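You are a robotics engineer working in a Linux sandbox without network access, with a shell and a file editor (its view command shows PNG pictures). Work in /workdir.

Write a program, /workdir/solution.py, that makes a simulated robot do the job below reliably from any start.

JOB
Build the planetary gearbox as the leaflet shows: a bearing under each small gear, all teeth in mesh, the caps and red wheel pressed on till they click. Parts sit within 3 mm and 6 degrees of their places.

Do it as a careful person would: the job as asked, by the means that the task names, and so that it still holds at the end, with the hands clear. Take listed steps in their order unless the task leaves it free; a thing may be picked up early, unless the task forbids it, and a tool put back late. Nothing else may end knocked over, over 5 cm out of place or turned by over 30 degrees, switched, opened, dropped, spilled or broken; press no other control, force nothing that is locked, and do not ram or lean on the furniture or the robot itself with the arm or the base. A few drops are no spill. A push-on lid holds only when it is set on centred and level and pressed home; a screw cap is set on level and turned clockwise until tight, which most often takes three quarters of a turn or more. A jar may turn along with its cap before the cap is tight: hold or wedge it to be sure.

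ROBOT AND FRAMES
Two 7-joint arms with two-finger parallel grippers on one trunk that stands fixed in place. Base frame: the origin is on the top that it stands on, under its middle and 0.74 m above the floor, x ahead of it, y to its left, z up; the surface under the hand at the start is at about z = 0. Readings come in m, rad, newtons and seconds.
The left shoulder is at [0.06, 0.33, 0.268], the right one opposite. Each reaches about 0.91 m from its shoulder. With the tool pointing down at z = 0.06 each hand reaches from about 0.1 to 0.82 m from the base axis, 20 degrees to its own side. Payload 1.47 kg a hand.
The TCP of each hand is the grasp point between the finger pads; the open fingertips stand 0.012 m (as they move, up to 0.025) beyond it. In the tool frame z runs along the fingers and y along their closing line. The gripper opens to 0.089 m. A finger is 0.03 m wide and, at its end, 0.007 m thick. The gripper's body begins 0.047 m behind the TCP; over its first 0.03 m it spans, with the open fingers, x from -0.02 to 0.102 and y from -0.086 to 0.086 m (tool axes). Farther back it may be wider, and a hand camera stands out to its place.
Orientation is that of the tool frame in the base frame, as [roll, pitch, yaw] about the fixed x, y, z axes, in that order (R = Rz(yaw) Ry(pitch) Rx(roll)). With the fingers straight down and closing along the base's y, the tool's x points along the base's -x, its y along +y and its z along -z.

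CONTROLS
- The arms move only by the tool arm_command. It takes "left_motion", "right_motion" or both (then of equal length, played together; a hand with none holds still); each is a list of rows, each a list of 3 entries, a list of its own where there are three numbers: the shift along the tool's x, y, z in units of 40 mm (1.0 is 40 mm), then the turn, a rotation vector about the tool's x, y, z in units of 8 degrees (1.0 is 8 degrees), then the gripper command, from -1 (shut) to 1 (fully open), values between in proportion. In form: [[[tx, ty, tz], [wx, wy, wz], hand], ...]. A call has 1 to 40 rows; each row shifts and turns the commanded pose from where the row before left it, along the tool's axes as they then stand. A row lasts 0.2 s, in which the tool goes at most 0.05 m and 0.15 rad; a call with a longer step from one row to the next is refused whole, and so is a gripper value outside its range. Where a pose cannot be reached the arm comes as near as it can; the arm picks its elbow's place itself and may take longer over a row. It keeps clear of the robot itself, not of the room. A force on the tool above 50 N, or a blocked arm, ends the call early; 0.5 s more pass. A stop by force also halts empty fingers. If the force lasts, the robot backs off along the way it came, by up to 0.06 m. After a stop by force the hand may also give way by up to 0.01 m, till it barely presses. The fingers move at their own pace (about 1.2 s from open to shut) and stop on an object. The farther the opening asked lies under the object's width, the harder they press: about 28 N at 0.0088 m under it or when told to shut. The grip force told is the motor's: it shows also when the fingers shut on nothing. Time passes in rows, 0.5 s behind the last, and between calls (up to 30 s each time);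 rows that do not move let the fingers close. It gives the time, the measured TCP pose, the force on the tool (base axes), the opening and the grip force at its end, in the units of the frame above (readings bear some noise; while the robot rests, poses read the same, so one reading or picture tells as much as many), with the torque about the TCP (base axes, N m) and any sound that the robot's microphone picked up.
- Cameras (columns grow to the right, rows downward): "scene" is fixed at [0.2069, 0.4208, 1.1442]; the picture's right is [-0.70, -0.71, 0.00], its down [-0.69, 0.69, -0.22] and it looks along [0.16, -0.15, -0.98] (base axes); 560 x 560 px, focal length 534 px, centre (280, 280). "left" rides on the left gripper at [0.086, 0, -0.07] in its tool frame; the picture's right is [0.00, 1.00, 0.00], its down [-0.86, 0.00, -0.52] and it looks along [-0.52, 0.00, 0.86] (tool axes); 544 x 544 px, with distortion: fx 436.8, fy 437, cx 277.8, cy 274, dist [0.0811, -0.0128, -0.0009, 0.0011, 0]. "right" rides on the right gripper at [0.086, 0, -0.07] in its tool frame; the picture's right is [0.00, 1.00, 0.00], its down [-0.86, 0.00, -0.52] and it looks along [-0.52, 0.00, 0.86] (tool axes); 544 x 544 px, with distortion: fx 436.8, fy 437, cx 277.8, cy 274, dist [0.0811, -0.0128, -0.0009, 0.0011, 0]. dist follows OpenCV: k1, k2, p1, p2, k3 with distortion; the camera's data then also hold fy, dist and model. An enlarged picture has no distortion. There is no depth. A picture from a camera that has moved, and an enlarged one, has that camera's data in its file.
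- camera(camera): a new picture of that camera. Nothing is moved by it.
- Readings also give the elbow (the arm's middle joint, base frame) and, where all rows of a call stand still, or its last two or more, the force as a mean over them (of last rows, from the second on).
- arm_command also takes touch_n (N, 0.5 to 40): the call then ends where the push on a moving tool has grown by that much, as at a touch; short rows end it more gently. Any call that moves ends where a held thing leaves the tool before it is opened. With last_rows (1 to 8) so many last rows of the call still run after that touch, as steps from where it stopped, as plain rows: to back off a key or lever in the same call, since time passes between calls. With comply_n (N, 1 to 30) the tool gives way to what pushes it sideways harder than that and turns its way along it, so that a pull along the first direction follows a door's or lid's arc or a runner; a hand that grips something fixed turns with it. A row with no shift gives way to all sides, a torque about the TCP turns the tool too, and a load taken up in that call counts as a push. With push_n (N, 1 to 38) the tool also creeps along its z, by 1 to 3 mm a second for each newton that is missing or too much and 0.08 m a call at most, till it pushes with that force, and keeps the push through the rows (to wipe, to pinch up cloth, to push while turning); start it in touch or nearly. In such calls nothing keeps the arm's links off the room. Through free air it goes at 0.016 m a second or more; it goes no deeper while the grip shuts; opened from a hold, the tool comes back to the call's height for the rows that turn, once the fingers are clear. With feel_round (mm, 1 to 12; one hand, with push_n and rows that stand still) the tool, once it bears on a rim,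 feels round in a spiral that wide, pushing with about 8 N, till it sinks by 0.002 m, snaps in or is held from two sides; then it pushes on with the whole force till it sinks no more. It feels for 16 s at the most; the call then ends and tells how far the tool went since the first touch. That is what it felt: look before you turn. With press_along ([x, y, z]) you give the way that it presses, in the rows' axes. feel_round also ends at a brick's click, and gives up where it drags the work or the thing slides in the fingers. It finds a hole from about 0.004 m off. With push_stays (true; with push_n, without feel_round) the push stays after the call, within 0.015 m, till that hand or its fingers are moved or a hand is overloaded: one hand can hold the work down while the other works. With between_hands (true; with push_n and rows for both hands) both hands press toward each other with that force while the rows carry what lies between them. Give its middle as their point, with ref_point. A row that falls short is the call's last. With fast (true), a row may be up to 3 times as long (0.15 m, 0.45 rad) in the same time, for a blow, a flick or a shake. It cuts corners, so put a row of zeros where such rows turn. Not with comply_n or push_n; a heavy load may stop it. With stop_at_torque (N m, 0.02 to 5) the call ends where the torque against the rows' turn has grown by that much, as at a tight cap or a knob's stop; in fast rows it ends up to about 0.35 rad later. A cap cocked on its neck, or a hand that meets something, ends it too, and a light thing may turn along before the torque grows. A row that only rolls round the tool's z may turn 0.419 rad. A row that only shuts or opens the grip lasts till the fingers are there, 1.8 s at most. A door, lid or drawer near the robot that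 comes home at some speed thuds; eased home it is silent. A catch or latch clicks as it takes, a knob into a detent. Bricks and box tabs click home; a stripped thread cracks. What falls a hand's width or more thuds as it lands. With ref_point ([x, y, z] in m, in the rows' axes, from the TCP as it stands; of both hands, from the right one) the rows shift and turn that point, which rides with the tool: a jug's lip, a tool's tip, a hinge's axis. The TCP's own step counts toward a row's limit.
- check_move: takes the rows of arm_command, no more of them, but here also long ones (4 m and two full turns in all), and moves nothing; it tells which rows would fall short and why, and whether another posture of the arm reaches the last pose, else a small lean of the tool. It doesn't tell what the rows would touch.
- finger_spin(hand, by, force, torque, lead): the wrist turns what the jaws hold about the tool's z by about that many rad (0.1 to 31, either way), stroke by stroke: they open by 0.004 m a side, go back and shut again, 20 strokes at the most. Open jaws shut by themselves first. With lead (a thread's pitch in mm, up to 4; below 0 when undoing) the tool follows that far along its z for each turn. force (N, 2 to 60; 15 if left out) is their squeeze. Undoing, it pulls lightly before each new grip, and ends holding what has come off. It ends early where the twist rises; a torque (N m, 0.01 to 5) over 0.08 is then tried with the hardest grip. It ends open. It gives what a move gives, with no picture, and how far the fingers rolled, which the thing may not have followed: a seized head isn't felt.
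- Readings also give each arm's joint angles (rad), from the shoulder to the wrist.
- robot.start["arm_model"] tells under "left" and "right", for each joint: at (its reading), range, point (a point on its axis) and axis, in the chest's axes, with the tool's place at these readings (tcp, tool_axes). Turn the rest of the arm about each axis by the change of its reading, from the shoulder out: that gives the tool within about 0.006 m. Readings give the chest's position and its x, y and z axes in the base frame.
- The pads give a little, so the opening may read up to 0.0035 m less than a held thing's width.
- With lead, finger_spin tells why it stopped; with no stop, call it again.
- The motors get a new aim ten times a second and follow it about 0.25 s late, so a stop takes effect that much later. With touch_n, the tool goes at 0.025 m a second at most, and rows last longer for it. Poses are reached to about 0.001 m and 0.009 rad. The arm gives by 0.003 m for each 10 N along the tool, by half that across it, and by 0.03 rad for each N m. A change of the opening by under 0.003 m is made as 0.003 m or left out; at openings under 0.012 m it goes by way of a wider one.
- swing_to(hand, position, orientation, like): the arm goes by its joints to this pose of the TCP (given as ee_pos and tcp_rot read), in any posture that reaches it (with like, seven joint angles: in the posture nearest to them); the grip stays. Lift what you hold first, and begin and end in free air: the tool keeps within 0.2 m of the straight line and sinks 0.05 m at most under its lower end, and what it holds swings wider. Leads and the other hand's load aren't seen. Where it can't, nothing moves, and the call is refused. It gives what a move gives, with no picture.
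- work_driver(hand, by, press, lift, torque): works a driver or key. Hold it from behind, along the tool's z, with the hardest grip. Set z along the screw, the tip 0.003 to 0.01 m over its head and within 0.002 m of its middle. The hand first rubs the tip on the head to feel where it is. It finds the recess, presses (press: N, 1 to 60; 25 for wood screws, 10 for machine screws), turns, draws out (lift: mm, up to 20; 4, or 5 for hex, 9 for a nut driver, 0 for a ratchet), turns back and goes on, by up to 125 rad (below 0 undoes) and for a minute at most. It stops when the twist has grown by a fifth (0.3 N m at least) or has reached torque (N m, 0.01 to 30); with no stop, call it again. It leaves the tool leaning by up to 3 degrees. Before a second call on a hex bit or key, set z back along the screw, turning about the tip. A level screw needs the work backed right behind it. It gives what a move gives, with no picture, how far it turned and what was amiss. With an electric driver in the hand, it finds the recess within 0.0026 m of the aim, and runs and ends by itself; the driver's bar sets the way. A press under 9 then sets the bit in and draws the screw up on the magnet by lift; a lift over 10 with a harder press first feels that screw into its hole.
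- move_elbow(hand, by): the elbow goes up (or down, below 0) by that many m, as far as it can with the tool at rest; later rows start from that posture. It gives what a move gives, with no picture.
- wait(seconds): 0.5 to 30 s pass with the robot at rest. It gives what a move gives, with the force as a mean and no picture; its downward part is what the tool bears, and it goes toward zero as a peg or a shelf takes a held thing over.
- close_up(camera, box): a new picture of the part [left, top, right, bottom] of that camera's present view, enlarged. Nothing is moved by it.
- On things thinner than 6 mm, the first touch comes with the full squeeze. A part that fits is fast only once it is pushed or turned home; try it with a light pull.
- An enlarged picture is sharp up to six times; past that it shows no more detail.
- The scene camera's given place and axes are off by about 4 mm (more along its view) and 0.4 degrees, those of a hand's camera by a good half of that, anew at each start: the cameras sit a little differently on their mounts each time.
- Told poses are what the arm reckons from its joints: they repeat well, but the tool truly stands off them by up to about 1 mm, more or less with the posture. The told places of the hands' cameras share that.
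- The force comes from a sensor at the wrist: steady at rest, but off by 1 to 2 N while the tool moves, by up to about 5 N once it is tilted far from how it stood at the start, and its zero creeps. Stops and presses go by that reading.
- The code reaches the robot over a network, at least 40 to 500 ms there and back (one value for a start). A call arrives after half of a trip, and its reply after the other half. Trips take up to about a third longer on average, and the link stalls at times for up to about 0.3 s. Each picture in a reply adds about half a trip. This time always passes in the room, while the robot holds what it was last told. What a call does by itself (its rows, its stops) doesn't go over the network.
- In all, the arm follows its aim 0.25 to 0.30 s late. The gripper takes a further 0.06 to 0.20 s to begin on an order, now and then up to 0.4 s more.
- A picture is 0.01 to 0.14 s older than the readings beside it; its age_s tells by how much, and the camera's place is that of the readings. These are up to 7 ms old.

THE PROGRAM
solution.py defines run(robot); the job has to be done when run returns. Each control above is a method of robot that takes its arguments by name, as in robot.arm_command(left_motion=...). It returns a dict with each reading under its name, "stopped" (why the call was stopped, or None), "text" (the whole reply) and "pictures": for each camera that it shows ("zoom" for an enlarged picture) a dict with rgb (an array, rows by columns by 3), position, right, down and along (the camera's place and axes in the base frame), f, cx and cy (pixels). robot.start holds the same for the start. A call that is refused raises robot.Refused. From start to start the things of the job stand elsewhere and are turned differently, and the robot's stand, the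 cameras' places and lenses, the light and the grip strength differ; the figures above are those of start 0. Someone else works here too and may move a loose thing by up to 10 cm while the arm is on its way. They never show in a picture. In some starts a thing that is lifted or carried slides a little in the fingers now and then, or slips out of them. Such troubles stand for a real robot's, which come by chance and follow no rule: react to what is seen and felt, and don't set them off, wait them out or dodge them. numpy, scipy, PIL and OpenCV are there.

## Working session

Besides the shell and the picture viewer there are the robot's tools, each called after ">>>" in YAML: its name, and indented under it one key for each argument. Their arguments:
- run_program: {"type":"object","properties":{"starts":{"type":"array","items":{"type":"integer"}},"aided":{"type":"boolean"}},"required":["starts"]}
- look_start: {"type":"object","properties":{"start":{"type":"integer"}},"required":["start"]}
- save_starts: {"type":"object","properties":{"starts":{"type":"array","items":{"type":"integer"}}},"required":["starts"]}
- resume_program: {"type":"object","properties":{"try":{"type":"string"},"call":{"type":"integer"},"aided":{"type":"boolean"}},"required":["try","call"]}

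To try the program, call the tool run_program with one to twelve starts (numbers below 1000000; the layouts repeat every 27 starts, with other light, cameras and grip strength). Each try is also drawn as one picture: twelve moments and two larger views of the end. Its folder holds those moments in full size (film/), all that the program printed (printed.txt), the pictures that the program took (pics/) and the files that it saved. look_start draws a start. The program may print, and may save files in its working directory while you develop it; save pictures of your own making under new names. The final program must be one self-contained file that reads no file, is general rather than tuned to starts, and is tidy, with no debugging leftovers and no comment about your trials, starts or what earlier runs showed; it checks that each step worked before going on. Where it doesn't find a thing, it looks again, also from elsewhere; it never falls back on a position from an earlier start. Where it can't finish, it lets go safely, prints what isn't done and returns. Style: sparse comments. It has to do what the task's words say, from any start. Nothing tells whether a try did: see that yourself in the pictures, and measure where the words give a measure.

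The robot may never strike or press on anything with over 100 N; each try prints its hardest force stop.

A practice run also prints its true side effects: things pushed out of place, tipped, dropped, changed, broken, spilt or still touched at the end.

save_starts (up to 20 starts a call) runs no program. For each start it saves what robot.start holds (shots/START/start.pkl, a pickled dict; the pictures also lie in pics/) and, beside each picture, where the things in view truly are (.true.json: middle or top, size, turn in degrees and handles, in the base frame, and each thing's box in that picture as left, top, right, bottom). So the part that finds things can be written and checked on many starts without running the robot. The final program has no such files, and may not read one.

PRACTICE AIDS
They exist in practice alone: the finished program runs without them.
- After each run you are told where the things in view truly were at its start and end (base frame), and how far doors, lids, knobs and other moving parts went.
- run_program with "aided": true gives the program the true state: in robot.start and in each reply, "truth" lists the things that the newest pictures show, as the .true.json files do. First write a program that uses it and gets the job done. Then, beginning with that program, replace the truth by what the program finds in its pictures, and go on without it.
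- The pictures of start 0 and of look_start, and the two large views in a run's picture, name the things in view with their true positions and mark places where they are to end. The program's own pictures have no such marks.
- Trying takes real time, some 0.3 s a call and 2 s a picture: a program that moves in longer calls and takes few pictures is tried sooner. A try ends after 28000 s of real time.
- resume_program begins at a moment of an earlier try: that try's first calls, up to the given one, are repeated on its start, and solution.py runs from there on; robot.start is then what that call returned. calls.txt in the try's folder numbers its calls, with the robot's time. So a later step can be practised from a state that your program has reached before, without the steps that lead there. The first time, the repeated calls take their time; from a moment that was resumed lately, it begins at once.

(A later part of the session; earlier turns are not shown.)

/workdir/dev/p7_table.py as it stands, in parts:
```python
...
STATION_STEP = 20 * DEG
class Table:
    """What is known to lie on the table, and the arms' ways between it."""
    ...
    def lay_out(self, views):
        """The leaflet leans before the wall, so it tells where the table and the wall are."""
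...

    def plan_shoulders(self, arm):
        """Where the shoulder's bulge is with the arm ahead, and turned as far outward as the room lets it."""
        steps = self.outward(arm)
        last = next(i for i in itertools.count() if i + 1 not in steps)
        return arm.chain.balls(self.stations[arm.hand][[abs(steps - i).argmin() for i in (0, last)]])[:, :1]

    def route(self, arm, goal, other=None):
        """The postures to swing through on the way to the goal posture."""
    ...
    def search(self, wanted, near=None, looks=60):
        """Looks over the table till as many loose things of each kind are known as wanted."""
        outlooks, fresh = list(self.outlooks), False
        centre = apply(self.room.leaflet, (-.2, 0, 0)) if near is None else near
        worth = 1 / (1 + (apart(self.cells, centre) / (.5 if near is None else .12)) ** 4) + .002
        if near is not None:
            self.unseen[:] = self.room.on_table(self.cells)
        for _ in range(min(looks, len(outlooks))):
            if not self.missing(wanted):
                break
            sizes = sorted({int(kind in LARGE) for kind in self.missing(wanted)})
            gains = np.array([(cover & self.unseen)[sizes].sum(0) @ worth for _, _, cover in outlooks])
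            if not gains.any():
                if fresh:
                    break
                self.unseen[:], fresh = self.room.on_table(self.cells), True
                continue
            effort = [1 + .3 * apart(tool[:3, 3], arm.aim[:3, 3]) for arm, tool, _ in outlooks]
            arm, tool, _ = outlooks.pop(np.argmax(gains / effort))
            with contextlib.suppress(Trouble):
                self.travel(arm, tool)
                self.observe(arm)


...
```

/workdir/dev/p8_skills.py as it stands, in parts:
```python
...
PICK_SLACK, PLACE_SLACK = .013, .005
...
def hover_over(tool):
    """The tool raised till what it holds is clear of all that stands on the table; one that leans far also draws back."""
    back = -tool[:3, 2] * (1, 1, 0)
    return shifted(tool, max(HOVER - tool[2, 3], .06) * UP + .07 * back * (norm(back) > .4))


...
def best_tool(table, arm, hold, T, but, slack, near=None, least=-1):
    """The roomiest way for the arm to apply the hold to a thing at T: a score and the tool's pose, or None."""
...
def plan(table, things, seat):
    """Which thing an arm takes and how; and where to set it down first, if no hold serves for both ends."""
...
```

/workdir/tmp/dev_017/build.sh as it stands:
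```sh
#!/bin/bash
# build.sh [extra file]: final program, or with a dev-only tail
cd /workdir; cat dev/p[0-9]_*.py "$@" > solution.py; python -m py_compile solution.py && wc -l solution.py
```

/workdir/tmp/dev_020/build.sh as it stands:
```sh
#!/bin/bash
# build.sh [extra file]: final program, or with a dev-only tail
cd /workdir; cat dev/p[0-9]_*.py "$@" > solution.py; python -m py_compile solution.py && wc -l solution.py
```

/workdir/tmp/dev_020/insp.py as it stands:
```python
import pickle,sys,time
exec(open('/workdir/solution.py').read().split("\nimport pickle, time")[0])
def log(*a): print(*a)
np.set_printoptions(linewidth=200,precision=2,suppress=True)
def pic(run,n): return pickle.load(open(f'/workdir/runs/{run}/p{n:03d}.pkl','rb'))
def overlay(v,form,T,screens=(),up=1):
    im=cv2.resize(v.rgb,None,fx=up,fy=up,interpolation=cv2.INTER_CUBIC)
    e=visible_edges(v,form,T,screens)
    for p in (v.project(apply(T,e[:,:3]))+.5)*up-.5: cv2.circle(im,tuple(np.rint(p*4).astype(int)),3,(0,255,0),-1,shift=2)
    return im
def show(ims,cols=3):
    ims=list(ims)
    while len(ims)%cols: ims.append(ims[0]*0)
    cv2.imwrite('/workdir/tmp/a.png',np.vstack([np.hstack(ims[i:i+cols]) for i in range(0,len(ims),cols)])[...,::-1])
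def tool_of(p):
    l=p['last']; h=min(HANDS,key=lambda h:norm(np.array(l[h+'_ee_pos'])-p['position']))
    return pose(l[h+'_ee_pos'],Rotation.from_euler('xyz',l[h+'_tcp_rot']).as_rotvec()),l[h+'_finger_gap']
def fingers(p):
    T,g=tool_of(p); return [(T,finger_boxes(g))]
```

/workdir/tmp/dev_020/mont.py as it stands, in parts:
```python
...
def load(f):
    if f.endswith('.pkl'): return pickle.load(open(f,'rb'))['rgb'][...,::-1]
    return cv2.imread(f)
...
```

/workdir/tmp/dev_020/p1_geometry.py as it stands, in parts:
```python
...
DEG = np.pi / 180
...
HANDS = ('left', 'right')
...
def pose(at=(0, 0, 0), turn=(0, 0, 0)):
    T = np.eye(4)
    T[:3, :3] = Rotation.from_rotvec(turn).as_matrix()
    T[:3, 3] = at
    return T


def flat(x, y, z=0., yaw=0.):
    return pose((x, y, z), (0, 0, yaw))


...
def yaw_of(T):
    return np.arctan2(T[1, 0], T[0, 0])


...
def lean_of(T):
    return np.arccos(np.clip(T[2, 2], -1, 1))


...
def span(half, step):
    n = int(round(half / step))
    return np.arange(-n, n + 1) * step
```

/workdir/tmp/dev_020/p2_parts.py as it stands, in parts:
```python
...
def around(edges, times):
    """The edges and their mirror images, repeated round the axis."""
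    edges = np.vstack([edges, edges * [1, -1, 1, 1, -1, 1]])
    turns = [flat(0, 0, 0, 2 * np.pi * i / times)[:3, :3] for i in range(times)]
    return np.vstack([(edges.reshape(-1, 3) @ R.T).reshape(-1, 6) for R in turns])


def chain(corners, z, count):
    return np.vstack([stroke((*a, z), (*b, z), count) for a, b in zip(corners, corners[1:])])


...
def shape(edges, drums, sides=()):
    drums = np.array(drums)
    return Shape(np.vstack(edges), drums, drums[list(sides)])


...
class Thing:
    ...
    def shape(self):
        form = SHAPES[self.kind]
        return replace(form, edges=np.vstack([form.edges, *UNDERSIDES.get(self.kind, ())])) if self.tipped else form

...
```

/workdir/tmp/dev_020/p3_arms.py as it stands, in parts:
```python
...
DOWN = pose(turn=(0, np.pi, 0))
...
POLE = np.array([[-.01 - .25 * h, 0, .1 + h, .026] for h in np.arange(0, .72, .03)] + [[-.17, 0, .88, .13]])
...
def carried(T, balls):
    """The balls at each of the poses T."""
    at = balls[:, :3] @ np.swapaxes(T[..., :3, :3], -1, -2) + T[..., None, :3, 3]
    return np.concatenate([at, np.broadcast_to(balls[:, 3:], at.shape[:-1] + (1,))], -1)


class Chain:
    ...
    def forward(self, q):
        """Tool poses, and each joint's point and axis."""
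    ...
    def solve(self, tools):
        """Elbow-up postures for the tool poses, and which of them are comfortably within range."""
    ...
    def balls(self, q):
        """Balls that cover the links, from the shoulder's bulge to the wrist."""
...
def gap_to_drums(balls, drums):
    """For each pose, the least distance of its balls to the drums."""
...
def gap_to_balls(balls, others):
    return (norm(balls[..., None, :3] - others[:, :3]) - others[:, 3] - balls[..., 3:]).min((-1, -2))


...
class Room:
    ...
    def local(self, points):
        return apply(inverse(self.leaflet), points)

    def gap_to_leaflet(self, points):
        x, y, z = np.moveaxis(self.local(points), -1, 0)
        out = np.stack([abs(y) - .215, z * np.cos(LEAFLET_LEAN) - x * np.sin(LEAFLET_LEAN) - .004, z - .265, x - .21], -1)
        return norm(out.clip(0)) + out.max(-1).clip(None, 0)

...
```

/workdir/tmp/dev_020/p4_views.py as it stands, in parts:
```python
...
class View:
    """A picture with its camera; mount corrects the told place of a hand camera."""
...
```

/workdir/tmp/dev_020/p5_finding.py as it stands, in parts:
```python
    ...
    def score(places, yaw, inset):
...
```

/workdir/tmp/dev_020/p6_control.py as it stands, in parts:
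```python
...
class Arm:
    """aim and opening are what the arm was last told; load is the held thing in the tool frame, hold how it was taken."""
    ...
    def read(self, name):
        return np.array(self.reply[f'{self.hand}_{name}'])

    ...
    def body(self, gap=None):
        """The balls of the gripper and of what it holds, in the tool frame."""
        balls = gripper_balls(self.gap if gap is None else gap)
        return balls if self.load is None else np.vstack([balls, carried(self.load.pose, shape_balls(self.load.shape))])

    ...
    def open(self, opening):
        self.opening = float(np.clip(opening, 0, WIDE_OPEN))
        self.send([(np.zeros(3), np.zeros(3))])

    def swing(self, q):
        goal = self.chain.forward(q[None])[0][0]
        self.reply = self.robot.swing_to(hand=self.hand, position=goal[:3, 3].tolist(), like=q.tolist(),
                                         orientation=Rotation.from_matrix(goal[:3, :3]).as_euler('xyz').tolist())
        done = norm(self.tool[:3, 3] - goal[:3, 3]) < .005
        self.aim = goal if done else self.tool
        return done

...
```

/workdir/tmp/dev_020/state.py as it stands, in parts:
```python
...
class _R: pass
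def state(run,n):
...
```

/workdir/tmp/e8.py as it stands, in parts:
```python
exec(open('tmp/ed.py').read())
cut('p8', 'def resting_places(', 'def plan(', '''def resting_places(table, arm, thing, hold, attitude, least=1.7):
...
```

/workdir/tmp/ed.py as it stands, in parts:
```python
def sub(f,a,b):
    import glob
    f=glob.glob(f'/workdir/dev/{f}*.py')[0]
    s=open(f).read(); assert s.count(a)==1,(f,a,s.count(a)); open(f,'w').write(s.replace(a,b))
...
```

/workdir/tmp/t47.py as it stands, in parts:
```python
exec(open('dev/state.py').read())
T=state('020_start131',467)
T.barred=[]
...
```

```bash
cd /workdir && export OMP_NUM_THREADS=1 OPENBLAS_NUM_THREADS=1 && cat > tmp/t48.py <<'EOF'
exec(open('dev/state.py').read())
for run,n in (('020_start131',467),('020_start134',156)):
    T=state(run,n); arm=T.arms[1]; R=T.room
    print('leaflet',R.leaflet[:3,3],yaw_of(R.leaflet)/DEG, arm.chain.limits.T)
    for az in (80,100,110,120,130,140):
      for place in ((.17,.2),(.21,.14),(.21,.22),(.27,.14),(.27,.3)):
        best=None
        for turn in span(2.4,.6):
            (q,),(f,)=arm.chain.solve([arm.chain.around(*place,az*DEG,turn)])
            links=arm.chain.balls(q[None])[:,1:]; gr=carried(arm.chain.forward(q[None])[0],arm.body()); balls=np.concatenate([links,gr],1)
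            x,y,z=np.moveaxis(R.local(balls[...,:3]),-1,0)
            walls=(np.min([.27-.12*abs(y)-x,1.02-abs(y),np.maximum(-.05-x,.74-z)],0)-balls[...,3]).min()
            leaf=(R.gap_to_leaflet(balls[...,:3])-balls[...,3]).min()
            g=np.array([walls,leaf,gap_to_drums(balls[:,links.shape[1]-4:],R.drums)[0],gap_to_balls(balls,POLE)[0]])
            if best is None or g.min()+f>best[0].min()+best[2]: best=(g,turn,f,q)
        if az in (100,120): print(az,place,np.round(best[0]*1000),round(best[1],1),best[2],best[3])
EOF
python tmp/t48.py
```

```text
leaflet [ 0.37 -0.22  0.  ] -85.0 [[-3.05 -2.02 -3.05 -0.05 -3.05 -1.66 -3.05]
 [ 3.05  2.06  3.05  3.16  3.05  3.11  3.05]]
100 (0.17, 0.2) [-194.   26.   10.   87.] -1.8 True [ 1.75 -1.2   0.    2.85 -0.    1.49  1.8 ]
100 (0.21, 0.14) [-162.   33.   49.   46.] -1.8 True [ 1.75 -0.96  0.    2.95 -0.    1.16  1.8 ]
100 (0.21, 0.22) [-167.   32.   49.   62.] -1.8 True [ 1.75 -0.99  0.    2.73 -0.    1.4   1.8 ]
100 (0.27, 0.14) [-99.  45.  47.   2.] -1.8 True [ 1.75 -0.65  0.    2.8  -0.    0.99  1.8 ]
100 (0.27, 0.3) [-115.   42.  125.   38.] -1.8 True [ 1.75 -0.72  0.    2.37 -0.    1.49  1.8 ]
120 (0.17, 0.2) [-158.   -5.   16.   95.] -1.2 True [ 2.09 -1.2   0.    2.85 -0.    1.49  1.2 ]
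120 (0.21, 0.14) [-131.   18.   49.   41.] -1.8 True [ 2.09 -0.96  0.    2.95 -0.    1.16  1.8 ]
120 (0.21, 0.22) [-135.   15.   54.   60.] -1.2 True [ 2.09 -0.99  0.    2.73 -0.    1.4   1.2 ]
120 (0.27, 0.14) [-76.  37.  50.   8.] -1.8 True [ 2.09 -0.65  0.    2.8  -0.    0.99  1.8 ]
120 (0.27, 0.3) [-90.  33. 125. -11.] -1.8 True [ 2.09 -0.72  0.    2.37 -0.    1.49  1.8 ]
leaflet [0.45 0.07 0.  ] -48.0 [[-3.05 -2.02 -3.05 -0.05 -3.05 -1.66 -3.05]
 [ 3.05  2.06  3.05  3.16  3.05  3.11  3.05]]
100 (0.17, 0.2) [-156.  297.   15.   95.] 1.2 True [ 1.74 -1.2   0.    2.86 -0.    1.48 -1.2 ]
100 (0.21, 0.14) [-126.  282.   49.   26.] 1.8 True [ 1.75 -0.96  0.    2.95 -0.    1.16 -1.8 ]
100 (0.21, 0.22) [-130.  305.   49.   39.] 1.8 True [ 1.75 -0.99  0.    2.73 -0.    1.4  -1.8 ]
100 (0.27, 0.14) [-68. 284.  47. -12.] 1.8 True [ 1.74 -0.65  0.    2.8  -0.    0.99 -1.8 ]
100 (0.27, 0.3) [-83. 306. 125.  21.] 1.8 True [ 1.74 -0.72  0.    2.38 -0.    1.49 -1.8 ]
120 (0.17, 0.2) [-181.  289.   21.  101.] 2.4 True [ 2.09 -1.2   0.    2.86 -0.    1.48 -2.4 ]
120 (0.21, 0.14) [-148.  291.   57.   60.] 2.4 True [ 2.09 -0.96  0.    2.95 -0.    1.16 -2.4 ]
120 (0.21, 0.22) [-153.  291.   57.   64.] 2.4 True [ 2.09 -0.99  0.    2.73 -0.    1.4  -2.4 ]
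120 (0.27, 0.14) [-84. 294.  76.   8.] 2.4 True [ 2.09 -0.65  0.    2.8  -0.    0.99 -2.4 ]
120 (0.27, 0.3) [-101.  293.  134.   13.] 2.4 True [ 2.09 -0.72  0.    2.38 -0.    1.49 -2.4 ]
```

```bash
cd /workdir && export OMP_NUM_THREADS=1 OPENBLAS_NUM_THREADS=1 && ls shots | tr '\n' ' '; cat > tmp/t49.py <<'EOF'
exec(open('dev/state.py').read())
import os
for s in range(27):
    f=[f'shots/{k}/start.pkl' for k in range(s,300,27) if os.path.exists(f'shots/{k}/start.pkl')]
    if not f: print(s,'none'); continue
    r=_R(); r.start=pickle.load(open(f[0],'rb'))
    T=Table.__new__(Table); T.robot=r; T.arms=[Arm(r,h) for h in HANDS]; T.loose,T.built,T.base,T.barred=[],[],None,[]; T.random=np.random.default_rng(0)
    sup=T.lay_out([View(r.start['pictures'][n]) for n in ('scene',*HANDS)])
    out=f'{s} yaw {yaw_of(T.room.leaflet)/DEG:.0f}'
    for arm in T.arms:
        st=T.stations[arm.hand]; k=np.rint(st[:,0]/STATION_STEP); steps=np.unique(k); runs=steps-np.arange(len(steps)); home=runs[abs(steps).argmin()]
        out+=f' {arm.hand} {steps[runs==home][[0,-1]].astype(int)}'
        for run in set(runs)-{home}:
            g=st[np.isin(k,steps[runs==run])]; ok=0
            for i in T.random.choice(len(g),2):
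                try: T.route(arm,g[i]); ok+=1
                except Trouble: pass
            out+=f' pocket{steps[runs==run].astype(int)} ok{ok}'
    print(out)
EOF
python tmp/t49.py
```

```text
0 1 10 11 12 13 14 15 16 17 18 19 2 20 21 22 23 24 25 26 3 4 5 6 7 8 9 0 yaw -47 left [-8  8] right [0 5] pocket[-8 -7 -6] ok0 pocket[7 8] ok0
1 yaw 3 left [-8  8] right [-8  8]
2 yaw -6 left [-8  8] right [-8  8]
3 yaw 7 left [-8  8] right [-8  8]
4 yaw -38 left [-8  8] right [-8  5] pocket[7 8] ok0
5 yaw 7 left [-8  8] right [-8  8]
6 yaw 1 left [-8  8] right [-8  8]
7 yaw -48 left [-8  8] right [1 5] pocket[-8 -7 -6] ok0 pocket[7 8] ok0
8 yaw -85 left [-8  8] right [0 5] pocket[7 8] ok0
9 yaw 38 left [-8  8] right [-8  8]
10 yaw -11 left [-8  8] right [-8  8]
11 yaw -54 left [-8  8] right [2 5] pocket[7 8] ok0
12 yaw -47 left [-8  8] right [1 5] pocket[-8 -7 -6] ok0 pocket[7 8] ok0
13 yaw 33 left [-8  8] right [-8  8]
14 yaw -40 left [-8  8] right [-8  8]
15 yaw 42 left [-8  5] pocket[7 8] ok2 right [-8  8]
16 yaw 2 left [-8  8] right [-8  8]
17 yaw -8 left [-8  8] right [-8  8]
18 yaw 0 left [-8  8] right [-8  8]
19 yaw 11 left [-8  8] right [-8  8]
20 yaw 37 left [-8  5] pocket[7 8] ok2 right [-8  8]
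21 yaw -46 left [-8  8] right [-2  5] pocket[-8 -7 -6 -5 -4] ok0 pocket[7 8] ok0
22 yaw 3 left [-8  8] right [-8  8]
23 yaw -82 left [-8  8] right [0 5] pocket[-8] ok0 pocket[7 8] ok0
24 yaw -52 left [-8  8] right [1 5] pocket[-8 -7] ok0 pocket[7 8] ok0
25 yaw -43 left [-8  8] right [-8  5] pocket[7 8] ok0
26 yaw -49 left [-8  8] right [1 5] pocket[-8 -7] ok0 pocket[7 8] ok0
```

```bash
cd /workdir && export OMP_NUM_THREADS=1 OPENBLAS_NUM_THREADS=1 && cat > tmp/e9.py <<'EOF'
exec(open('tmp/ed.py').read())
sub('p7', '''    def plan_shoulders(self, arm):''', '''    def cut_off(self, arm, q):
        """Which postures lie beyond a sector without stations, through which the arm can hardly swing."""
        steps = np.unique(np.rint(self.stations[arm.hand][:, 0] / STATION_STEP))
        sectors = steps - np.arange(len(steps))
        return sectors[abs(steps - q[:, :1] / STATION_STEP).argmin(1)] != sectors[abs(steps).argmin()]

    def plan_shoulders(self, arm):''')
sub('p8', '''    if near is not None:
        score -= .3 *''', '''    score[table.cut_off(arm, q[:, 2])] *= .2
    if near is not None:
        score -= .3 *''')
EOF
python tmp/e9.py && dev/build.sh dev/e_log.py && cat > tmp/t50.py <<'EOF'
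exec(open('dev/state.py').read())
for run,n in (('020_start131',467),('020_start134',156),('020_start158',184)):
    T=state(run,n)
    w=[t for t in T.loose if t.kind=='wheel']
    for i in range(6):
        t=time.time()
        thing,arm,hold,tool,spot=plan(T,w,T.base.pose@flat(0,0,.052))
        (g,),_=arm.chain.solve([hover_over(tool)])
        try: T.route(arm,g); ok=True
        except Trouble: ok=False
        print(run,arm.hand,round(lean_of(tool@DOWN)/DEG),g,best_tool(T,arm,hold,thing.pose,thing,PICK_SLACK)[0],ok,round(time.time()-t,1))
        T.barred.append((arm.hand,g))
EOF
python tmp/t50.py
```

```text
2204 solution.py
020_start131 left 38 [1.47 0.11 0.   2.34 0.92 0.88 0.97] 1.2639509040369057 True 1.6
020_start131 left 30 [ 1.55  0.11  0.    2.29  0.73  0.84 -2.03] 1.053389071657585 True 7.3
020_start131 left 45 [ 1.38  0.24  0.    2.18  0.89  1.11 -2.34] 1.1276790824343657 True 7.8
020_start131 left 55 [ 2.36  0.38  0.    2.06 -0.92  1.32  2.46] 1.0047210044486516 True 8.9
020_start131 right 30 [ 2.52 -0.28  0.    2.67 -0.4   1.16  2.58] 0.35878775810228264 False 13.2
020_start131 right 30 [ 2.66 -0.6   0.    2.94 -0.58  1.06  2.24] 0.1926017683974102 False 13.5
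020_start134 left 55 [ 2.37  0.65  0.    1.6  -0.55  1.71  2.62] 1.2746357896023857 True 3.9
020_start134 left 38 [ 2.33  0.23  0.    2.14 -0.62  1.2   2.42] 0.9608413676749672 True 8.4
020_start134 left 38 [ 2.33  0.23  0.    2.14 -0.62  1.2  -0.72] 1.0118731963530776 True 9.1
020_start134 left 45 [ 2.35  0.41  0.    1.92 -0.58  1.42  2.54] 1.109713560106628 True 9.0
020_start134 right 15 [ 2.21 -0.31  0.    2.69 -0.32  0.89 -0.98] 0.19462729543709945 False 16.1
020_start134 right 45 [ 2.76 -0.23  0.    2.73 -0.84  1.12  2.46] 0.3346468846994809 False 23.2
020_start158 left 38 [ 1.48  0.1   0.    2.34  0.92  0.88 -2.16] 1.2534668755297909 True 1.4
020_start158 left 38 [1.48 0.1  0.   2.34 0.92 0.88 0.98] 1.289044197563125 True 1.6
020_start158 left 45 [ 1.39  0.19  0.    2.26  0.95  1.04 -2.32] 1.14879867076752 True 7.6
020_start158 right 45 [ 1.26 -0.32  0.    2.8   0.68  1.24 -2.57] 1.0027834487255158 True 7.3
020_start158 left 55 [ 2.37  0.39  0.    2.05 -0.91  1.32  2.46] 1.0909852947228331 True 8.7
020_start158 right 30 [ 2.6  -0.37  0.    2.76 -0.48  1.11  2.46] 0.385252412260584 False 13.3
```

>>> run_program:
  starts: [163,167,170,175,182,185,187,188,212,215,162,173]

```text
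start 163: the program ran to its end; ended at 937 s after 491 calls; force stops 0; side effects: none; picture: runs/021_start163/film.png
truly, at the start (base frame, m): gearbox base middle [0.258, 0.246, 0.03], turned -83.0 degrees; ball bearing middle [0.467, 0.418, 0.016], turned -101.0 degrees; ball bearing middle [0.459, 0.378, 0.016], turned -101.0 degrees; ball bearing middle [0.452, 0.339, 0.016], turned -101.0 degrees; ball bearing middle [0.444, 0.3, 0.016], turned -101.0 degrees; sun gear middle [0.359, 0.39, 0.025], turned 102.0 degrees; planet gear middle [0.396, 0.578, 0.013], turned 18.0 degrees; planet gear middle [0.105, 0.649, 0.013], turned -141.0 degrees; ring gear middle [0.2, 0.435, 0.008], turned -108.0 degrees; spacer middle [0.376, 0.193, 0.015], turned 125.0 degrees; spacer middle [0.094, -0.01, 0.015], turned 64.0 degrees; spacer middle [0.398, 0.064, 0.015], turned 74.0 degrees; spacer middle [0.366, 0.115, 0.015], turned 13.0 degrees; cover frame middle [0.224, 0.052, 0.014], turned -79.0 degrees; locking cap middle [0.358, -0.089, 0.008], turned -65.0 degrees; locking cap middle [0.457, 0.065, 0.008], turned 50.0 degrees
truly, at the end (base frame, m): gearbox base middle [0.26, 0.246, 0.03], turned -82.0 degrees; sun gear middle [0.26, 0.246, 0.039], turned 38.0 degrees; planet gear middle [0.239, 0.275, 0.027], turned 83.0 degrees; planet gear middle [0.296, 0.251, 0.027], turned -157.0 degrees; planet gear middle [0.247, 0.213, 0.027], turned 23.0 degrees; ring gear middle [0.261, 0.246, 0.02], turned -122.0 degrees; spacer middle [0.209, 0.179, 0.027], turned -80.0 degrees; spacer middle [0.192, 0.298, 0.027], turned 21.0 degrees; spacer middle [0.312, 0.314, 0.027], turned -85.0 degrees; cover frame middle [0.261, 0.246, 0.045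], turned 8.0 degrees; locking cap middle [0.311, 0.314, 0.058], turned 33.0 degrees; locking cap middle [0.192, 0.298, 0.058], turned 179.0 degrees; locking cap middle [0.209, 0.179, 0.058], turned 6.0 degrees; locking cap middle [0.327, 0.195, 0.058], turned -157.0 degrees; drive wheel middle [0.26, 0.246, 0.061], turned -139.0 degrees; cover rest middle [0.225, 0.052, 0.005], turned -79.0 degrees
The gearbox is built.

start 167: the program ran to its end; ended at 922 s after 484 calls; force stops 0; side effects: none; picture: runs/021_start167/film.png
truly, at the start (base frame, m): gearbox base middle [0.159, 0.106, 0.03], turned -98.0 degrees; ball bearing middle [0.38, 0.263, 0.016], turned -76.0 degrees; ball bearing middle [0.39, 0.224, 0.016], turned -76.0 degrees; ball bearing middle [0.4, 0.186, 0.016], turned -76.0 degrees; ball bearing middle [0.41, 0.147, 0.016], turned -76.0 degrees; sun gear middle [0.167, 0.517, 0.025], turned 166.0 degrees; planet gear middle [0.225, 0.427, 0.013], turned -8.0 degrees; planet gear middle [0.371, 0.361, 0.013], turned -56.0 degrees; ring gear middle [0.249, 0.286, 0.008], turned -168.0 degrees; spacer middle [0.36, -0.318, 0.015], turned 72.0 degrees; spacer middle [0.338, -0.237, 0.015], turned 102.0 degrees; spacer middle [0.373, -0.401, 0.015], turned 17.0 degrees; spacer middle [0.496, -0.262, 0.015], turned 61.0 degrees; cover frame middle [0.146, -0.129, 0.009], turned 77.0 degrees; locking cap middle [0.178, -0.303, 0.008], turned -74.0 degrees; locking cap middle [0.497, -0.191, 0.008], turned 97.0 degrees
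truly, at the end (base frame, m): gearbox base middle [0.159, 0.107, 0.03], turned -98.0 degrees; sun gear middle [0.159, 0.107, 0.039], turned 51.0 degrees; planet gear middle [0.137, 0.079, 0.027], turned -142.0 degrees; planet gear middle [0.146, 0.14, 0.027], turned -53.0 degrees; planet gear middle [0.195, 0.102, 0.027], turned -83.0 degrees; ring gear middle [0.159, 0.106, 0.02], turned -158.0 degrees; spacer middle [0.21, 0.039, 0.027], turned -146.0 degrees; spacer middle [0.091, 0.056, 0.027], turned 71.0 degrees; spacer middle [0.108, 0.175, 0.027], turned 18.0 degrees; cover frame middle [0.159, 0.107, 0.045], turned 82.0 degrees; locking cap middle [0.091, 0.056, 0.058], turned -51.0 degrees; locking cap middle [0.108, 0.175, 0.058], turned -169.0 degrees; locking cap middle [0.21, 0.039, 0.058], turned 165.0 degrees; locking cap middle [0.227, 0.158, 0.058], turned 162.0 degrees; drive wheel middle [0.159, 0.107, 0.061], turned 168.0 degrees; cover rest middle [0.28, -0.09, 0.005], turned -90.0 degrees
The gearbox is built.

start 170: the program ran to its end; ended at 1010 s after 475 calls; force stops 0; side effects: none; picture: runs/021_start170/film.png
truly, at the start (base frame, m): gearbox base middle [0.565, 0.111, 0.03], turned 10.0 degrees; ball bearing middle [0.727, -0.144, 0.016], turned 176.0 degrees; ball bearing middle [0.687, -0.141, 0.016], turned 176.0 degrees; ball bearing middle [0.647, -0.138, 0.016], turned 176.0 degrees; ball bearing middle [0.607, -0.135, 0.016], turned 176.0 degrees; sun gear middle [0.746, -0.06, 0.025], turned 49.0 degrees; planet gear middle [0.76, 0.204, 0.013], turned 98.0 degrees; planet gear middle [0.647, 0.24, 0.013], turned 151.0 degrees; planet gear middle [0.873, -0.262, 0.013], turned -18.0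 degrees; ring gear middle [0.771, 0.055, 0.008], turned 178.0 degrees; spacer middle [0.15, -0.16, 0.015], turned 116.0 degrees; spacer middle [0.43, 0.104, 0.015], turned -71.0 degrees; spacer middle [0.393, 0.165, 0.015], turned -39.0 degrees; spacer middle [0.33, -0.097, 0.015], turned -93.0 degrees; cover frame middle [0.323, 0.008, 0.014], turned 171.0 degrees; locking cap middle [0.359, -0.133, 0.008], turned -88.0 degrees
truly, at the end (base frame, m): gearbox base middle [0.565, 0.111, 0.03], turned 10.0 degrees; sun gear middle [0.565, 0.11, 0.039], turned 71.0 degrees; planet gear middle [0.538, 0.087, 0.027], turned 143.0 degrees; planet gear middle [0.559, 0.146, 0.027], turned 82.0 degrees; planet gear middle [0.599, 0.098, 0.027], turned 23.0 degrees; ring gear middle [0.565, 0.11, 0.02], turned -81.0 degrees; spacer middle [0.634, 0.061, 0.027], turned 73.0 degrees; spacer middle [0.615, 0.18, 0.027], turned -166.0 degrees; spacer middle [0.496, 0.16, 0.027], turned -46.0 degrees; spacer middle [0.516, 0.041, 0.027], turned 22.0 degrees; cover frame middle [0.566, 0.11, 0.045], turned -170.0 degrees; locking cap middle [0.516, 0.041, 0.058], turned -78.0 degrees; locking cap middle [0.634, 0.061, 0.058], turned -108.0 degrees; locking cap middle [0.496, 0.16, 0.058], turned -115.0 degrees; locking cap middle [0.614, 0.18, 0.058], turned -159.0 degrees; drive wheel middle [0.565, 0.11, 0.061], turned 126.0 degrees
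The gearbox is built.

start 175: the program ran to its end; ended at 792 s after 398 calls; force stops 0; side effects: none; picture: runs/021_start175/film.png
truly, at the start (base frame, m): gearbox base middle [0.325, -0.104, 0.03], turned -149.0 degrees; ball bearing middle [0.217, 0.13, 0.016], turned -51.0 degrees; ball bearing middle [0.242, 0.099, 0.016], turned -51.0 degrees; ball bearing middle [0.267, 0.068, 0.016], turned -51.0 degrees; ball bearing middle [0.292, 0.037, 0.016], turned -51.0 degrees; sun gear middle [0.068, -0.073, 0.025], turned -31.0 degrees; planet gear middle [0.048, 0.155, 0.013], turned 84.0 degrees; planet gear middle [0.174, 0.193, 0.013], turned 2.0 degrees; planet gear middle [0.179, -0.171, 0.013], turned 148.0 degrees; ring gear middle [0.169, -0.006, 0.008], turned -41.0 degrees; spacer middle [0.387, -0.417, 0.015], turned 64.0 degrees; spacer middle [0.429, -0.029, 0.015], turned 90.0 degrees; spacer middle [0.663, -0.344, 0.015], turned -161.0 degrees; spacer middle [0.351, -0.441, 0.015], turned 155.0 degrees; cover frame middle [0.472, -0.259, 0.014], turned -63.0 degrees; locking cap middle [0.484, -0.437, 0.008], turned -71.0 degrees
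truly, at the end (base frame, m): gearbox base middle [0.326, -0.104, 0.03], turned -149.0 degrees; ball bearing middle [0.29, -0.105, 0.018], turned -36.0 degrees; ball bearing middle [0.343, -0.073, 0.018], turned -96.0 degrees; sun gear middle [0.326, -0.104, 0.039], turned 0.0 degrees; planet gear middle [0.291, -0.105, 0.027], turned 47.0 degrees; planet gear middle [0.344, -0.072, 0.027], turned -13.0 degrees; planet gear middle [0.345, -0.135, 0.027], turned 167.0 degrees; ring gear middle [0.327, -0.104, 0.02], turned -138.0 degrees; spacer middle [0.306, -0.187, 0.027], turned -78.0 degrees; spacer middle [0.346, -0.022, 0.027], turned -82.0 degrees; spacer middle [0.244, -0.084, 0.027], turned -25.0 degrees; cover frame middle [0.327, -0.104, 0.045], turned -59.0 degrees; locking cap middle [0.408, -0.124, 0.058], turned -127.0 degrees; locking cap middle [0.244, -0.084, 0.058], turned -55.0 degrees; locking cap middle [0.346, -0.022, 0.058], turned -57.0 degrees; locking cap middle [0.306, -0.187, 0.058], turned -21.0 degrees
The gearbox is built.

start 182: the program ran to its end; ended at 965 s after 504 calls; force stops 0; side effects: none; picture: runs/021_start182/film.png
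truly, at the start (base frame, m): gearbox base middle [0.379, -0.257, 0.03], turned -46.0 degrees; ball bearing middle [0.329, -0.031, 0.016], turned -51.0 degrees; ball bearing middle [0.355, -0.062, 0.016], turned -51.0 degrees; ball bearing middle [0.38, -0.093, 0.016], turned -51.0 degrees; ball bearing middle [0.405, -0.124, 0.016], turned -51.0 degrees; sun gear middle [0.078, 0.091, 0.025], turned 41.0 degrees; planet gear middle [0.101, -0.201, 0.013], turned -48.0 degrees; planet gear middle [0.193, -0.015, 0.013], turned -104.0 degrees; ring gear middle [0.236, -0.149, 0.008], turned -145.0 degrees; spacer middle [0.781, -0.469, 0.015], turned 168.0 degrees; spacer middle [0.611, -0.478, 0.015], turned -137.0 degrees; spacer middle [0.571, -0.216, 0.015], turned -49.0 degrees; spacer middle [0.514, -0.553, 0.015], turned 119.0 degrees; cover frame middle [0.43, -0.464, 0.011], turned -37.0 degrees; locking cap middle [0.785, -0.367, 0.008], turned -42.0 degrees; locking cap middle [0.589, -0.281, 0.008], turned 69.0 degrees
truly, at the end (base frame, m): gearbox base middle [0.38, -0.258, 0.03], turned -46.0 degrees; sun gear middle [0.381, -0.258, 0.039], turned -47.0 degrees; planet gear middle [0.346, -0.249, 0.027], turned 1.0 degrees; planet gear middle [0.406, -0.233, 0.027], turned -119.0 degrees; planet gear middle [0.389, -0.293, 0.027], turned -60.0 degrees; ring gear middle [0.38, -0.258, 0.02], turned -115.0 degrees; spacer middle [0.38, -0.343, 0.027], turned 101.0 degrees; spacer middle [0.381, -0.173, 0.027], turned -33.0 degrees; spacer middle [0.296, -0.257, 0.027], turned 85.0 degrees; spacer middle [0.465, -0.259, 0.027], turned 149.0 degrees; cover frame middle [0.381, -0.258, 0.045], turned 44.0 degrees; locking cap middle [0.379, -0.343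, 0.058], turned 18.0 degrees; locking cap middle [0.295, -0.257, 0.058], turned -142.0 degrees; locking cap middle [0.381, -0.173, 0.058], turned 75.0 degrees; locking cap middle [0.465, -0.259, 0.058], turned 57.0 degrees; drive wheel middle [0.381, -0.258, 0.061], turned -42.0 degrees
The gearbox is built.

start 185: the program ran to its end; ended at 1216 s after 613 calls; force stops 0; side effects: none; picture: runs/021_start185/film.png
truly, at the start (base frame, m): gearbox base middle [0.382, 0.099, 0.03], turned 11.0 degrees; ball bearing middle [0.522, -0.151, 0.016], turned 141.0 degrees; ball bearing middle [0.491, -0.126, 0.016], turned 141.0 degrees; ball bearing middle [0.459, -0.101, 0.016], turned 141.0 degrees; ball bearing middle [0.428, -0.076, 0.016], turned 141.0 degrees; sun gear middle [0.598, -0.097, 0.025], turned -152.0 degrees; planet gear middle [0.596, 0.284, 0.013], turned -36.0 degrees; planet gear middle [0.739, 0.095, 0.013], turned -124.0 degrees; planet gear middle [0.707, -0.074, 0.013], turned -80.0 degrees; ring gear middle [0.561, 0.065, 0.008], turned 99.0 degrees; spacer middle [0.067, -0.137, 0.015], turned 11.0 degrees; spacer middle [0.064, 0.228, 0.015], turned -49.0 degrees; spacer middle [0.054, -0.206, 0.015], turned 103.0 degrees; spacer middle [-0.038, 0.092, 0.015], turned 38.0 degrees; cover frame middle [0.197, 0.013, 0.014], turned -177.0 degrees; locking cap middle [0.186, -0.097, 0.008], turned -149.0 degrees
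truly, at the end (base frame, m): gearbox base middle [0.383, 0.099, 0.03], turned 11.0 degrees; sun gear middle [0.384, 0.099, 0.039], turned -145.0 degrees; planet gear middle [0.377, 0.135, 0.027], turned -119.0 degrees; planet gear middle [0.418, 0.088, 0.027], turned 92.0 degrees; planet gear middle [0.357, 0.075, 0.027], turned -87.0 degrees; ring gear middle [0.384, 0.099, 0.02], turned 73.0 degrees; spacer middle [0.431, 0.17, 0.027], turned 26.0 degrees; spacer middle [0.454, 0.052, 0.027], turned 51.0 degrees; spacer middle [0.336, 0.029, 0.027], turned 168.0 degrees; cover frame middle [0.384, 0.099, 0.045], turned -79.0 degrees; locking cap middle [0.313, 0.147, 0.058], turned -109.0 degrees; locking cap middle [0.454, 0.052, 0.058], turned 80.0 degrees; locking cap middle [0.431, 0.17, 0.058], turned 163.0 degrees; locking cap middle [0.336, 0.029, 0.058], turned 33.0 degrees; drive wheel middle [0.384, 0.099, 0.061], turned 112.0 degrees; bearing holder middle [0.476, -0.113, 0.009], turned 141.0 degrees
The gearbox is built.

start 187: the program ran to its end; ended at 1660 s after 804 calls; force stops 0; side effects: none; picture: runs/021_start187/film.png
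truly, at the start (base frame, m): gearbox base middle [0.358, 0.196, 0.03], turned -137.0 degrees; ball bearing middle [0.597, 0.195, 0.016], turned -146.0 degrees; ball bearing middle [0.563, 0.172, 0.016], turned -146.0 degrees; ball bearing middle [0.53, 0.15, 0.016], turned -146.0 degrees; ball bearing middle [0.497, 0.127, 0.016], turned -146.0 degrees; sun gear middle [0.681, 0.546, 0.025], turned -71.0 degrees; planet gear middle [0.626, 0.505, 0.013], turned 118.0 degrees; planet gear middle [0.633, 0.266, 0.013], turned -3.0 degrees; planet gear middle [0.271, 0.492, 0.013], turned -131.0 degrees; ring gear middle [0.47, 0.334, 0.008], turned -133.0 degrees; spacer middle [0.111, -0.127, 0.015], turned 100.0 degrees; spacer middle [-0.026, -0.083, 0.015], turned 26.0 degrees; spacer middle [0.0, 0.102, 0.015], turned -139.0 degrees; spacer middle [0.254, 0.283, 0.015], turned 151.0 degrees; cover frame middle [0.197, 0.049, 0.014], turned -149.0 degrees; locking cap middle [0.216, -0.215, 0.008], turned 39.0 degrees
truly, at the end (base frame, m): gearbox base middle [0.359, 0.196, 0.03], turned -138.0 degrees; sun gear middle [0.358, 0.196, 0.039], turned -77.0 degrees; planet gear middle [0.324, 0.188, 0.027], turned 116.0 degrees; planet gear middle [0.369, 0.23, 0.027], turned 56.0 degrees; planet gear middle [0.383, 0.17, 0.027], turned 147.0 degrees; ring gear middle [0.358, 0.196, 0.02], turned -148.0 degrees; spacer middle [0.355, 0.111, 0.027], turned 82.0 degrees; spacer middle [0.274, 0.2, 0.027], turned 175.0 degrees; spacer middle [0.363, 0.281, 0.027], turned -159.0 degrees; cover frame middle [0.358, 0.196, 0.045], turned -48.0 degrees; locking cap middle [0.443, 0.192, 0.058], turned 96.0 degrees; locking cap middle [0.274, 0.2, 0.058], turned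 135.0 degrees; locking cap middle [0.362, 0.281, 0.058], turned 98.0 degrees; locking cap middle [0.355, 0.111, 0.058], turned -82.0 degrees; drive wheel middle [0.358, 0.196, 0.061], turned 16.0 degrees; leaflet middle [0.523, -0.108, 0.133], turned -133.0 degrees
The gearbox is built.

start 188: the program ran to its end; ended at 1106 s after 532 calls; force stops 0; side effects: none; picture: runs/021_start188/film.png
truly, at the start (base frame, m): gearbox base middle [0.304, 0.203, 0.03], turned -128.0 degrees; ball bearing middle [0.576, 0.323, 0.016], turned -126.0 degrees; ball bearing middle [0.552, 0.291, 0.016], turned -126.0 degrees; ball bearing middle [0.529, 0.258, 0.016], turned -126.0 degrees; ball bearing middle [0.506, 0.226, 0.016], turned -126.0 degrees; sun gear middle [0.504, 0.616, 0.025], turned -155.0 degrees; planet gear middle [0.276, 0.486, 0.013], turned 95.0 degrees; planet gear middle [0.643, 0.28, 0.013], turned -127.0 degrees; planet gear middle [0.65, 0.379, 0.013], turned -158.0 degrees; ring gear middle [0.393, 0.357, 0.008], turned -130.0 degrees; spacer middle [0.112, 0.211, 0.015], turned -124.0 degrees; spacer middle [0.255, -0.072, 0.015], turned -76.0 degrees; spacer middle [0.394, 0.126, 0.015], turned -115.0 degrees; cover frame middle [0.17, 0.057, 0.014], turned -135.0 degrees; locking cap middle [0.182, 0.301, 0.008], turned -103.0 degrees; locking cap middle [0.167, -0.097, 0.008], turned 158.0 degrees
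truly, at the end (base frame, m): gearbox base middle [0.305, 0.204, 0.03], turned -129.0 degrees; sun gear middle [0.305, 0.204, 0.039], turned 141.0 degrees; planet gear middle [0.333, 0.181, 0.027], turned 7.0 degrees; planet gear middle [0.31, 0.239, 0.027], turned 158.0 degrees; planet gear middle [0.271, 0.191, 0.027], turned -144.0 degrees; ring gear middle [0.305, 0.204, 0.02], turned -139.0 degrees; spacer middle [0.22, 0.195, 0.027], turned -177.0 degrees; spacer middle [0.296, 0.288, 0.027], turned -76.0 degrees; spacer middle [0.389, 0.213, 0.027], turned 113.0 degrees; spacer middle [0.314, 0.119, 0.027], turned 175.0 degrees; cover frame middle [0.305, 0.204, 0.045], turned -39.0 degrees; locking cap middle [0.295, 0.288, 0.058], turned -21.0 degrees; locking cap middle [0.389, 0.213, 0.058], turned -135.0 degrees; locking cap middle [0.22, 0.194, 0.058], turned -88.0 degrees; locking cap middle [0.314, 0.119, 0.058], turned -118.0 degrees; drive wheel middle [0.305, 0.204, 0.061], turned 100.0 degrees
The gearbox is built.

start 212: the program ran to its end; ended at 984 s after 518 calls; force stops 0; side effects: none; picture: runs/021_start212/film.png
truly, at the start (base frame, m): gearbox base middle [0.382, 0.099, 0.03], turned 11.0 degrees; ball bearing middle [0.522, -0.151, 0.016], turned 141.0 degrees; ball bearing middle [0.491, -0.126, 0.016], turned 141.0 degrees; ball bearing middle [0.459, -0.101, 0.016], turned 141.0 degrees; ball bearing middle [0.428, -0.076, 0.016], turned 141.0 degrees; sun gear middle [0.598, -0.097, 0.025], turned -152.0 degrees; planet gear middle [0.596, 0.284, 0.013], turned -36.0 degrees; planet gear middle [0.739, 0.095, 0.013], turned -124.0 degrees; planet gear middle [0.707, -0.074, 0.013], turned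 -80.0 degrees; ring gear middle [0.561, 0.065, 0.008], turned 99.0 degrees; spacer middle [0.067, -0.137, 0.015], turned 11.0 degrees; spacer middle [0.064, 0.228, 0.015], turned -49.0 degrees; spacer middle [0.054, -0.206, 0.015], turned 103.0 degrees; spacer middle [-0.038, 0.092, 0.015], turned 38.0 degrees; cover frame middle [0.197, 0.013, 0.014], turned -177.0 degrees; locking cap middle [0.186, -0.097, 0.008], turned -149.0 degrees
truly, at the end (base frame, m): gearbox base middle [0.383, 0.099, 0.03], turned 11.0 degrees; sun gear middle [0.384, 0.099, 0.039], turned -141.0 degrees; planet gear middle [0.377, 0.134, 0.027], turned 57.0 degrees; planet gear middle [0.417, 0.087, 0.027], turned -123.0 degrees; planet gear middle [0.356, 0.075, 0.027], turned -64.0 degrees; ring gear middle [0.383, 0.099, 0.02], turned -159.0 degrees; spacer middle [0.336, 0.029, 0.027], turned -36.0 degrees; spacer middle [0.43, 0.169, 0.027], turned 155.0 degrees; cover frame middle [0.384, 0.099, 0.045], turned 101.0 degrees; locking cap middle [0.313, 0.147, 0.058], turned -108.0 degrees; locking cap middle [0.453, 0.052, 0.058], turned -86.0 degrees; locking cap middle [0.431, 0.169, 0.058], turned -109.0 degrees; locking cap middle [0.336, 0.029, 0.058], turned 33.0 degrees; drive wheel middle [0.384, 0.099, 0.061], turned -8.0 degrees; leaflet middle [0.375, -0.321, 0.133], turned -172.0 degrees; cover rest middle [0.197, 0.013, 0.005], turned -177.0 degrees
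The gearbox is built.

start 215: the program ran to its end; ended at 1361 s after 616 calls; force stops 0; side effects: none; picture: runs/021_start215/film.png
truly, at the start (base frame, m): gearbox base middle [0.304, 0.203, 0.03], turned -128.0 degrees; ball bearing middle [0.576, 0.323, 0.016], turned -126.0 degrees; ball bearing middle [0.552, 0.291, 0.016], turned -126.0 degrees; ball bearing middle [0.529, 0.258, 0.016], turned -126.0 degrees; ball bearing middle [0.506, 0.226, 0.016], turned -126.0 degrees; sun gear middle [0.504, 0.616, 0.025], turned -155.0 degrees; planet gear middle [0.276, 0.486, 0.013], turned 95.0 degrees; planet gear middle [0.644, 0.28, 0.013], turned -127.0 degrees; planet gear middle [0.65, 0.379, 0.013], turned -158.0 degrees; ring gear middle [0.393, 0.357, 0.008], turned -130.0 degrees; spacer middle [0.112, 0.211, 0.015], turned -124.0 degrees; spacer middle [0.255, -0.072, 0.015], turned -76.0 degrees; spacer middle [0.394, 0.126, 0.015], turned -115.0 degrees; cover frame middle [0.17, 0.057, 0.014], turned -135.0 degrees; locking cap middle [0.182, 0.301, 0.008], turned -103.0 degrees; locking cap middle [0.167, -0.097, 0.008], turned 158.0 degrees
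truly, at the end (base frame, m): gearbox base middle [0.307, 0.202, 0.03], turned -128.0 degrees; sun gear middle [0.307, 0.202, 0.039], turned 142.0 degrees; planet gear middle [0.335, 0.18, 0.027], turned 6.0 degrees; planet gear middle [0.273, 0.189, 0.027], turned -143.0 degrees; planet gear middle [0.312, 0.238, 0.027], turned 96.0 degrees; ring gear middle [0.307, 0.202, 0.02], turned -139.0 degrees; spacer middle [0.222, 0.193, 0.027], turned -87.0 degrees; spacer middle [0.297, 0.286, 0.027], turned -61.0 degrees; spacer middle [0.391, 0.212, 0.027], turned -61.0 degrees; spacer middle [0.316, 0.118, 0.027], turned -5.0 degrees; cover frame middle [0.307, 0.202, 0.045], turned -128.0 degrees; locking cap middle [0.391, 0.212, 0.058], turned -137.0 degrees; locking cap middle [0.222, 0.193, 0.058], turned 8.0 degrees; locking cap middle [0.297, 0.287, 0.058], turned 2.0 degrees; locking cap middle [0.316, 0.118, 0.058], turned -162.0 degrees; drive wheel middle [0.307, 0.202, 0.061], turned -20.0 degrees
The gearbox is built.

start 162: the program ran to its end; ended at 1036 s after 565 calls; force stops 0; side effects: none; picture: runs/021_start162/film.png
truly, at the start (base frame, m): gearbox base middle [0.341, 0.207, 0.03], turned 139.0 degrees; ball bearing middle [0.598, 0.351, 0.016], turned -103.0 degrees; ball bearing middle [0.589, 0.312, 0.016], turned -103.0 degrees; ball bearing middle [0.581, 0.273, 0.016], turned -103.0 degrees; ball bearing middle [0.572, 0.234, 0.016], turned -103.0 degrees; sun gear middle [0.556, 0.443, 0.025], turned -54.0 degrees; planet gear middle [0.812, 0.462, 0.013], turned -166.0 degrees; planet gear middle [0.734, 0.297, 0.013], turned -172.0 degrees; planet gear middle [0.584, 0.506, 0.013], turned -40.0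 degrees; ring gear middle [0.375, 0.464, 0.008], turned 51.0 degrees; spacer middle [0.16, 0.136, 0.015], turned 133.0 degrees; spacer middle [0.327, -0.065, 0.015], turned 97.0 degrees; spacer middle [0.225, -0.088, 0.015], turned 154.0 degrees; cover frame middle [0.243, 0.062, 0.014], turned -131.0 degrees; locking cap middle [0.199, 0.291, 0.008], turned -155.0 degrees; locking cap middle [0.091, 0.057, 0.008], turned 145.0 degrees
truly, at the end (base frame, m): gearbox base middle [0.343, 0.207, 0.03], turned 138.0 degrees; sun gear middle [0.343, 0.207, 0.039], turned -102.0 degrees; planet gear middle [0.332, 0.241, 0.027], turned 123.0 degrees; planet gear middle [0.379, 0.2, 0.027], turned 153.0 degrees; planet gear middle [0.32, 0.181, 0.027], turned -177.0 degrees; ring gear middle [0.344, 0.208, 0.02], turned -22.0 degrees; spacer middle [0.348, 0.123, 0.027], turned 165.0 degrees; spacer middle [0.428, 0.213, 0.027], turned 130.0 degrees; spacer middle [0.259, 0.202, 0.027], turned -82.0 degrees; spacer middle [0.338, 0.292, 0.027], turned 169.0 degrees; cover frame middle [0.344, 0.207, 0.045], turned -132.0 degrees; locking cap middle [0.338, 0.292, 0.058], turned 85.0 degrees; locking cap middle [0.348, 0.123, 0.058], turned -180.0 degrees; locking cap middle [0.258, 0.202, 0.058], turned 17.0 degrees; locking cap middle [0.428, 0.213, 0.058], turned 33.0 degrees; drive wheel middle [0.343, 0.207, 0.061], turned -105.0 degrees
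The gearbox is built.

start 173: the program ran to its end; ended at 1046 s after 489 calls; force stops 0; side effects: none; picture: runs/021_start173/film.png
truly, at the start (base frame, m): gearbox base middle [0.327, 0.341, 0.03], turned 130.0 degrees; ball bearing middle [0.598, 0.328, 0.016], turned -131.0 degrees; ball bearing middle [0.572, 0.297, 0.016], turned -131.0 degrees; ball bearing middle [0.546, 0.267, 0.016], turned -131.0 degrees; ball bearing middle [0.52, 0.237, 0.016], turned -131.0 degrees; sun gear middle [0.374, 0.505, 0.025], turned 120.0 degrees; planet gear middle [0.531, 0.626, 0.013], turned 129.0 degrees; planet gear middle [0.402, 0.181, 0.013], turned 119.0 degrees; planet gear middle [0.644, 0.36, 0.013], turned 47.0 degrees; ring gear middle [0.495, 0.425, 0.008], turned -127.0 degrees; spacer middle [0.259, -0.025, 0.015], turned 145.0 degrees; spacer middle [0.4, 0.081, 0.015], turned -78.0 degrees; spacer middle [0.003, 0.119, 0.015], turned -23.0 degrees; cover frame middle [0.224, 0.177, 0.013], turned -129.0 degrees; locking cap middle [0.035, 0.205, 0.008], turned 68.0 degrees; locking cap middle [-0.014, 0.171, 0.008], turned -173.0 degrees
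truly, at the end (base frame, m): gearbox base middle [0.327, 0.34, 0.03], turned 130.0 degrees; sun gear middle [0.327, 0.34, 0.039], turned 71.0 degrees; planet gear middle [0.321, 0.375, 0.027], turned 176.0 degrees; planet gear middle [0.3, 0.317, 0.027], turned 175.0 degrees; planet gear middle [0.361, 0.328, 0.027], turned 25.0 degrees; ring gear middle [0.327, 0.34, 0.02], turned 160.0 degrees; spacer middle [0.412, 0.333, 0.027], turned 47.0 degrees; spacer middle [0.32, 0.256, 0.027], turned -71.0 degrees; spacer middle [0.242, 0.347, 0.027], turned 153.0 degrees; spacer middle [0.334, 0.425, 0.027], turned -59.0 degrees; cover frame middle [0.328, 0.34, 0.045], turned -50.0 degrees; locking cap middle [0.32, 0.256, 0.058], turned 158.0 degrees; locking cap middle [0.411, 0.333, 0.058], turned 94.0 degrees; locking cap middle [0.334, 0.425, 0.058], turned 153.0 degrees; locking cap middle [0.242, 0.347, 0.058], turned -85.0 degrees; drive wheel middle [0.327, 0.34, 0.061], turned -159.0 degrees
The gearbox is built.
```

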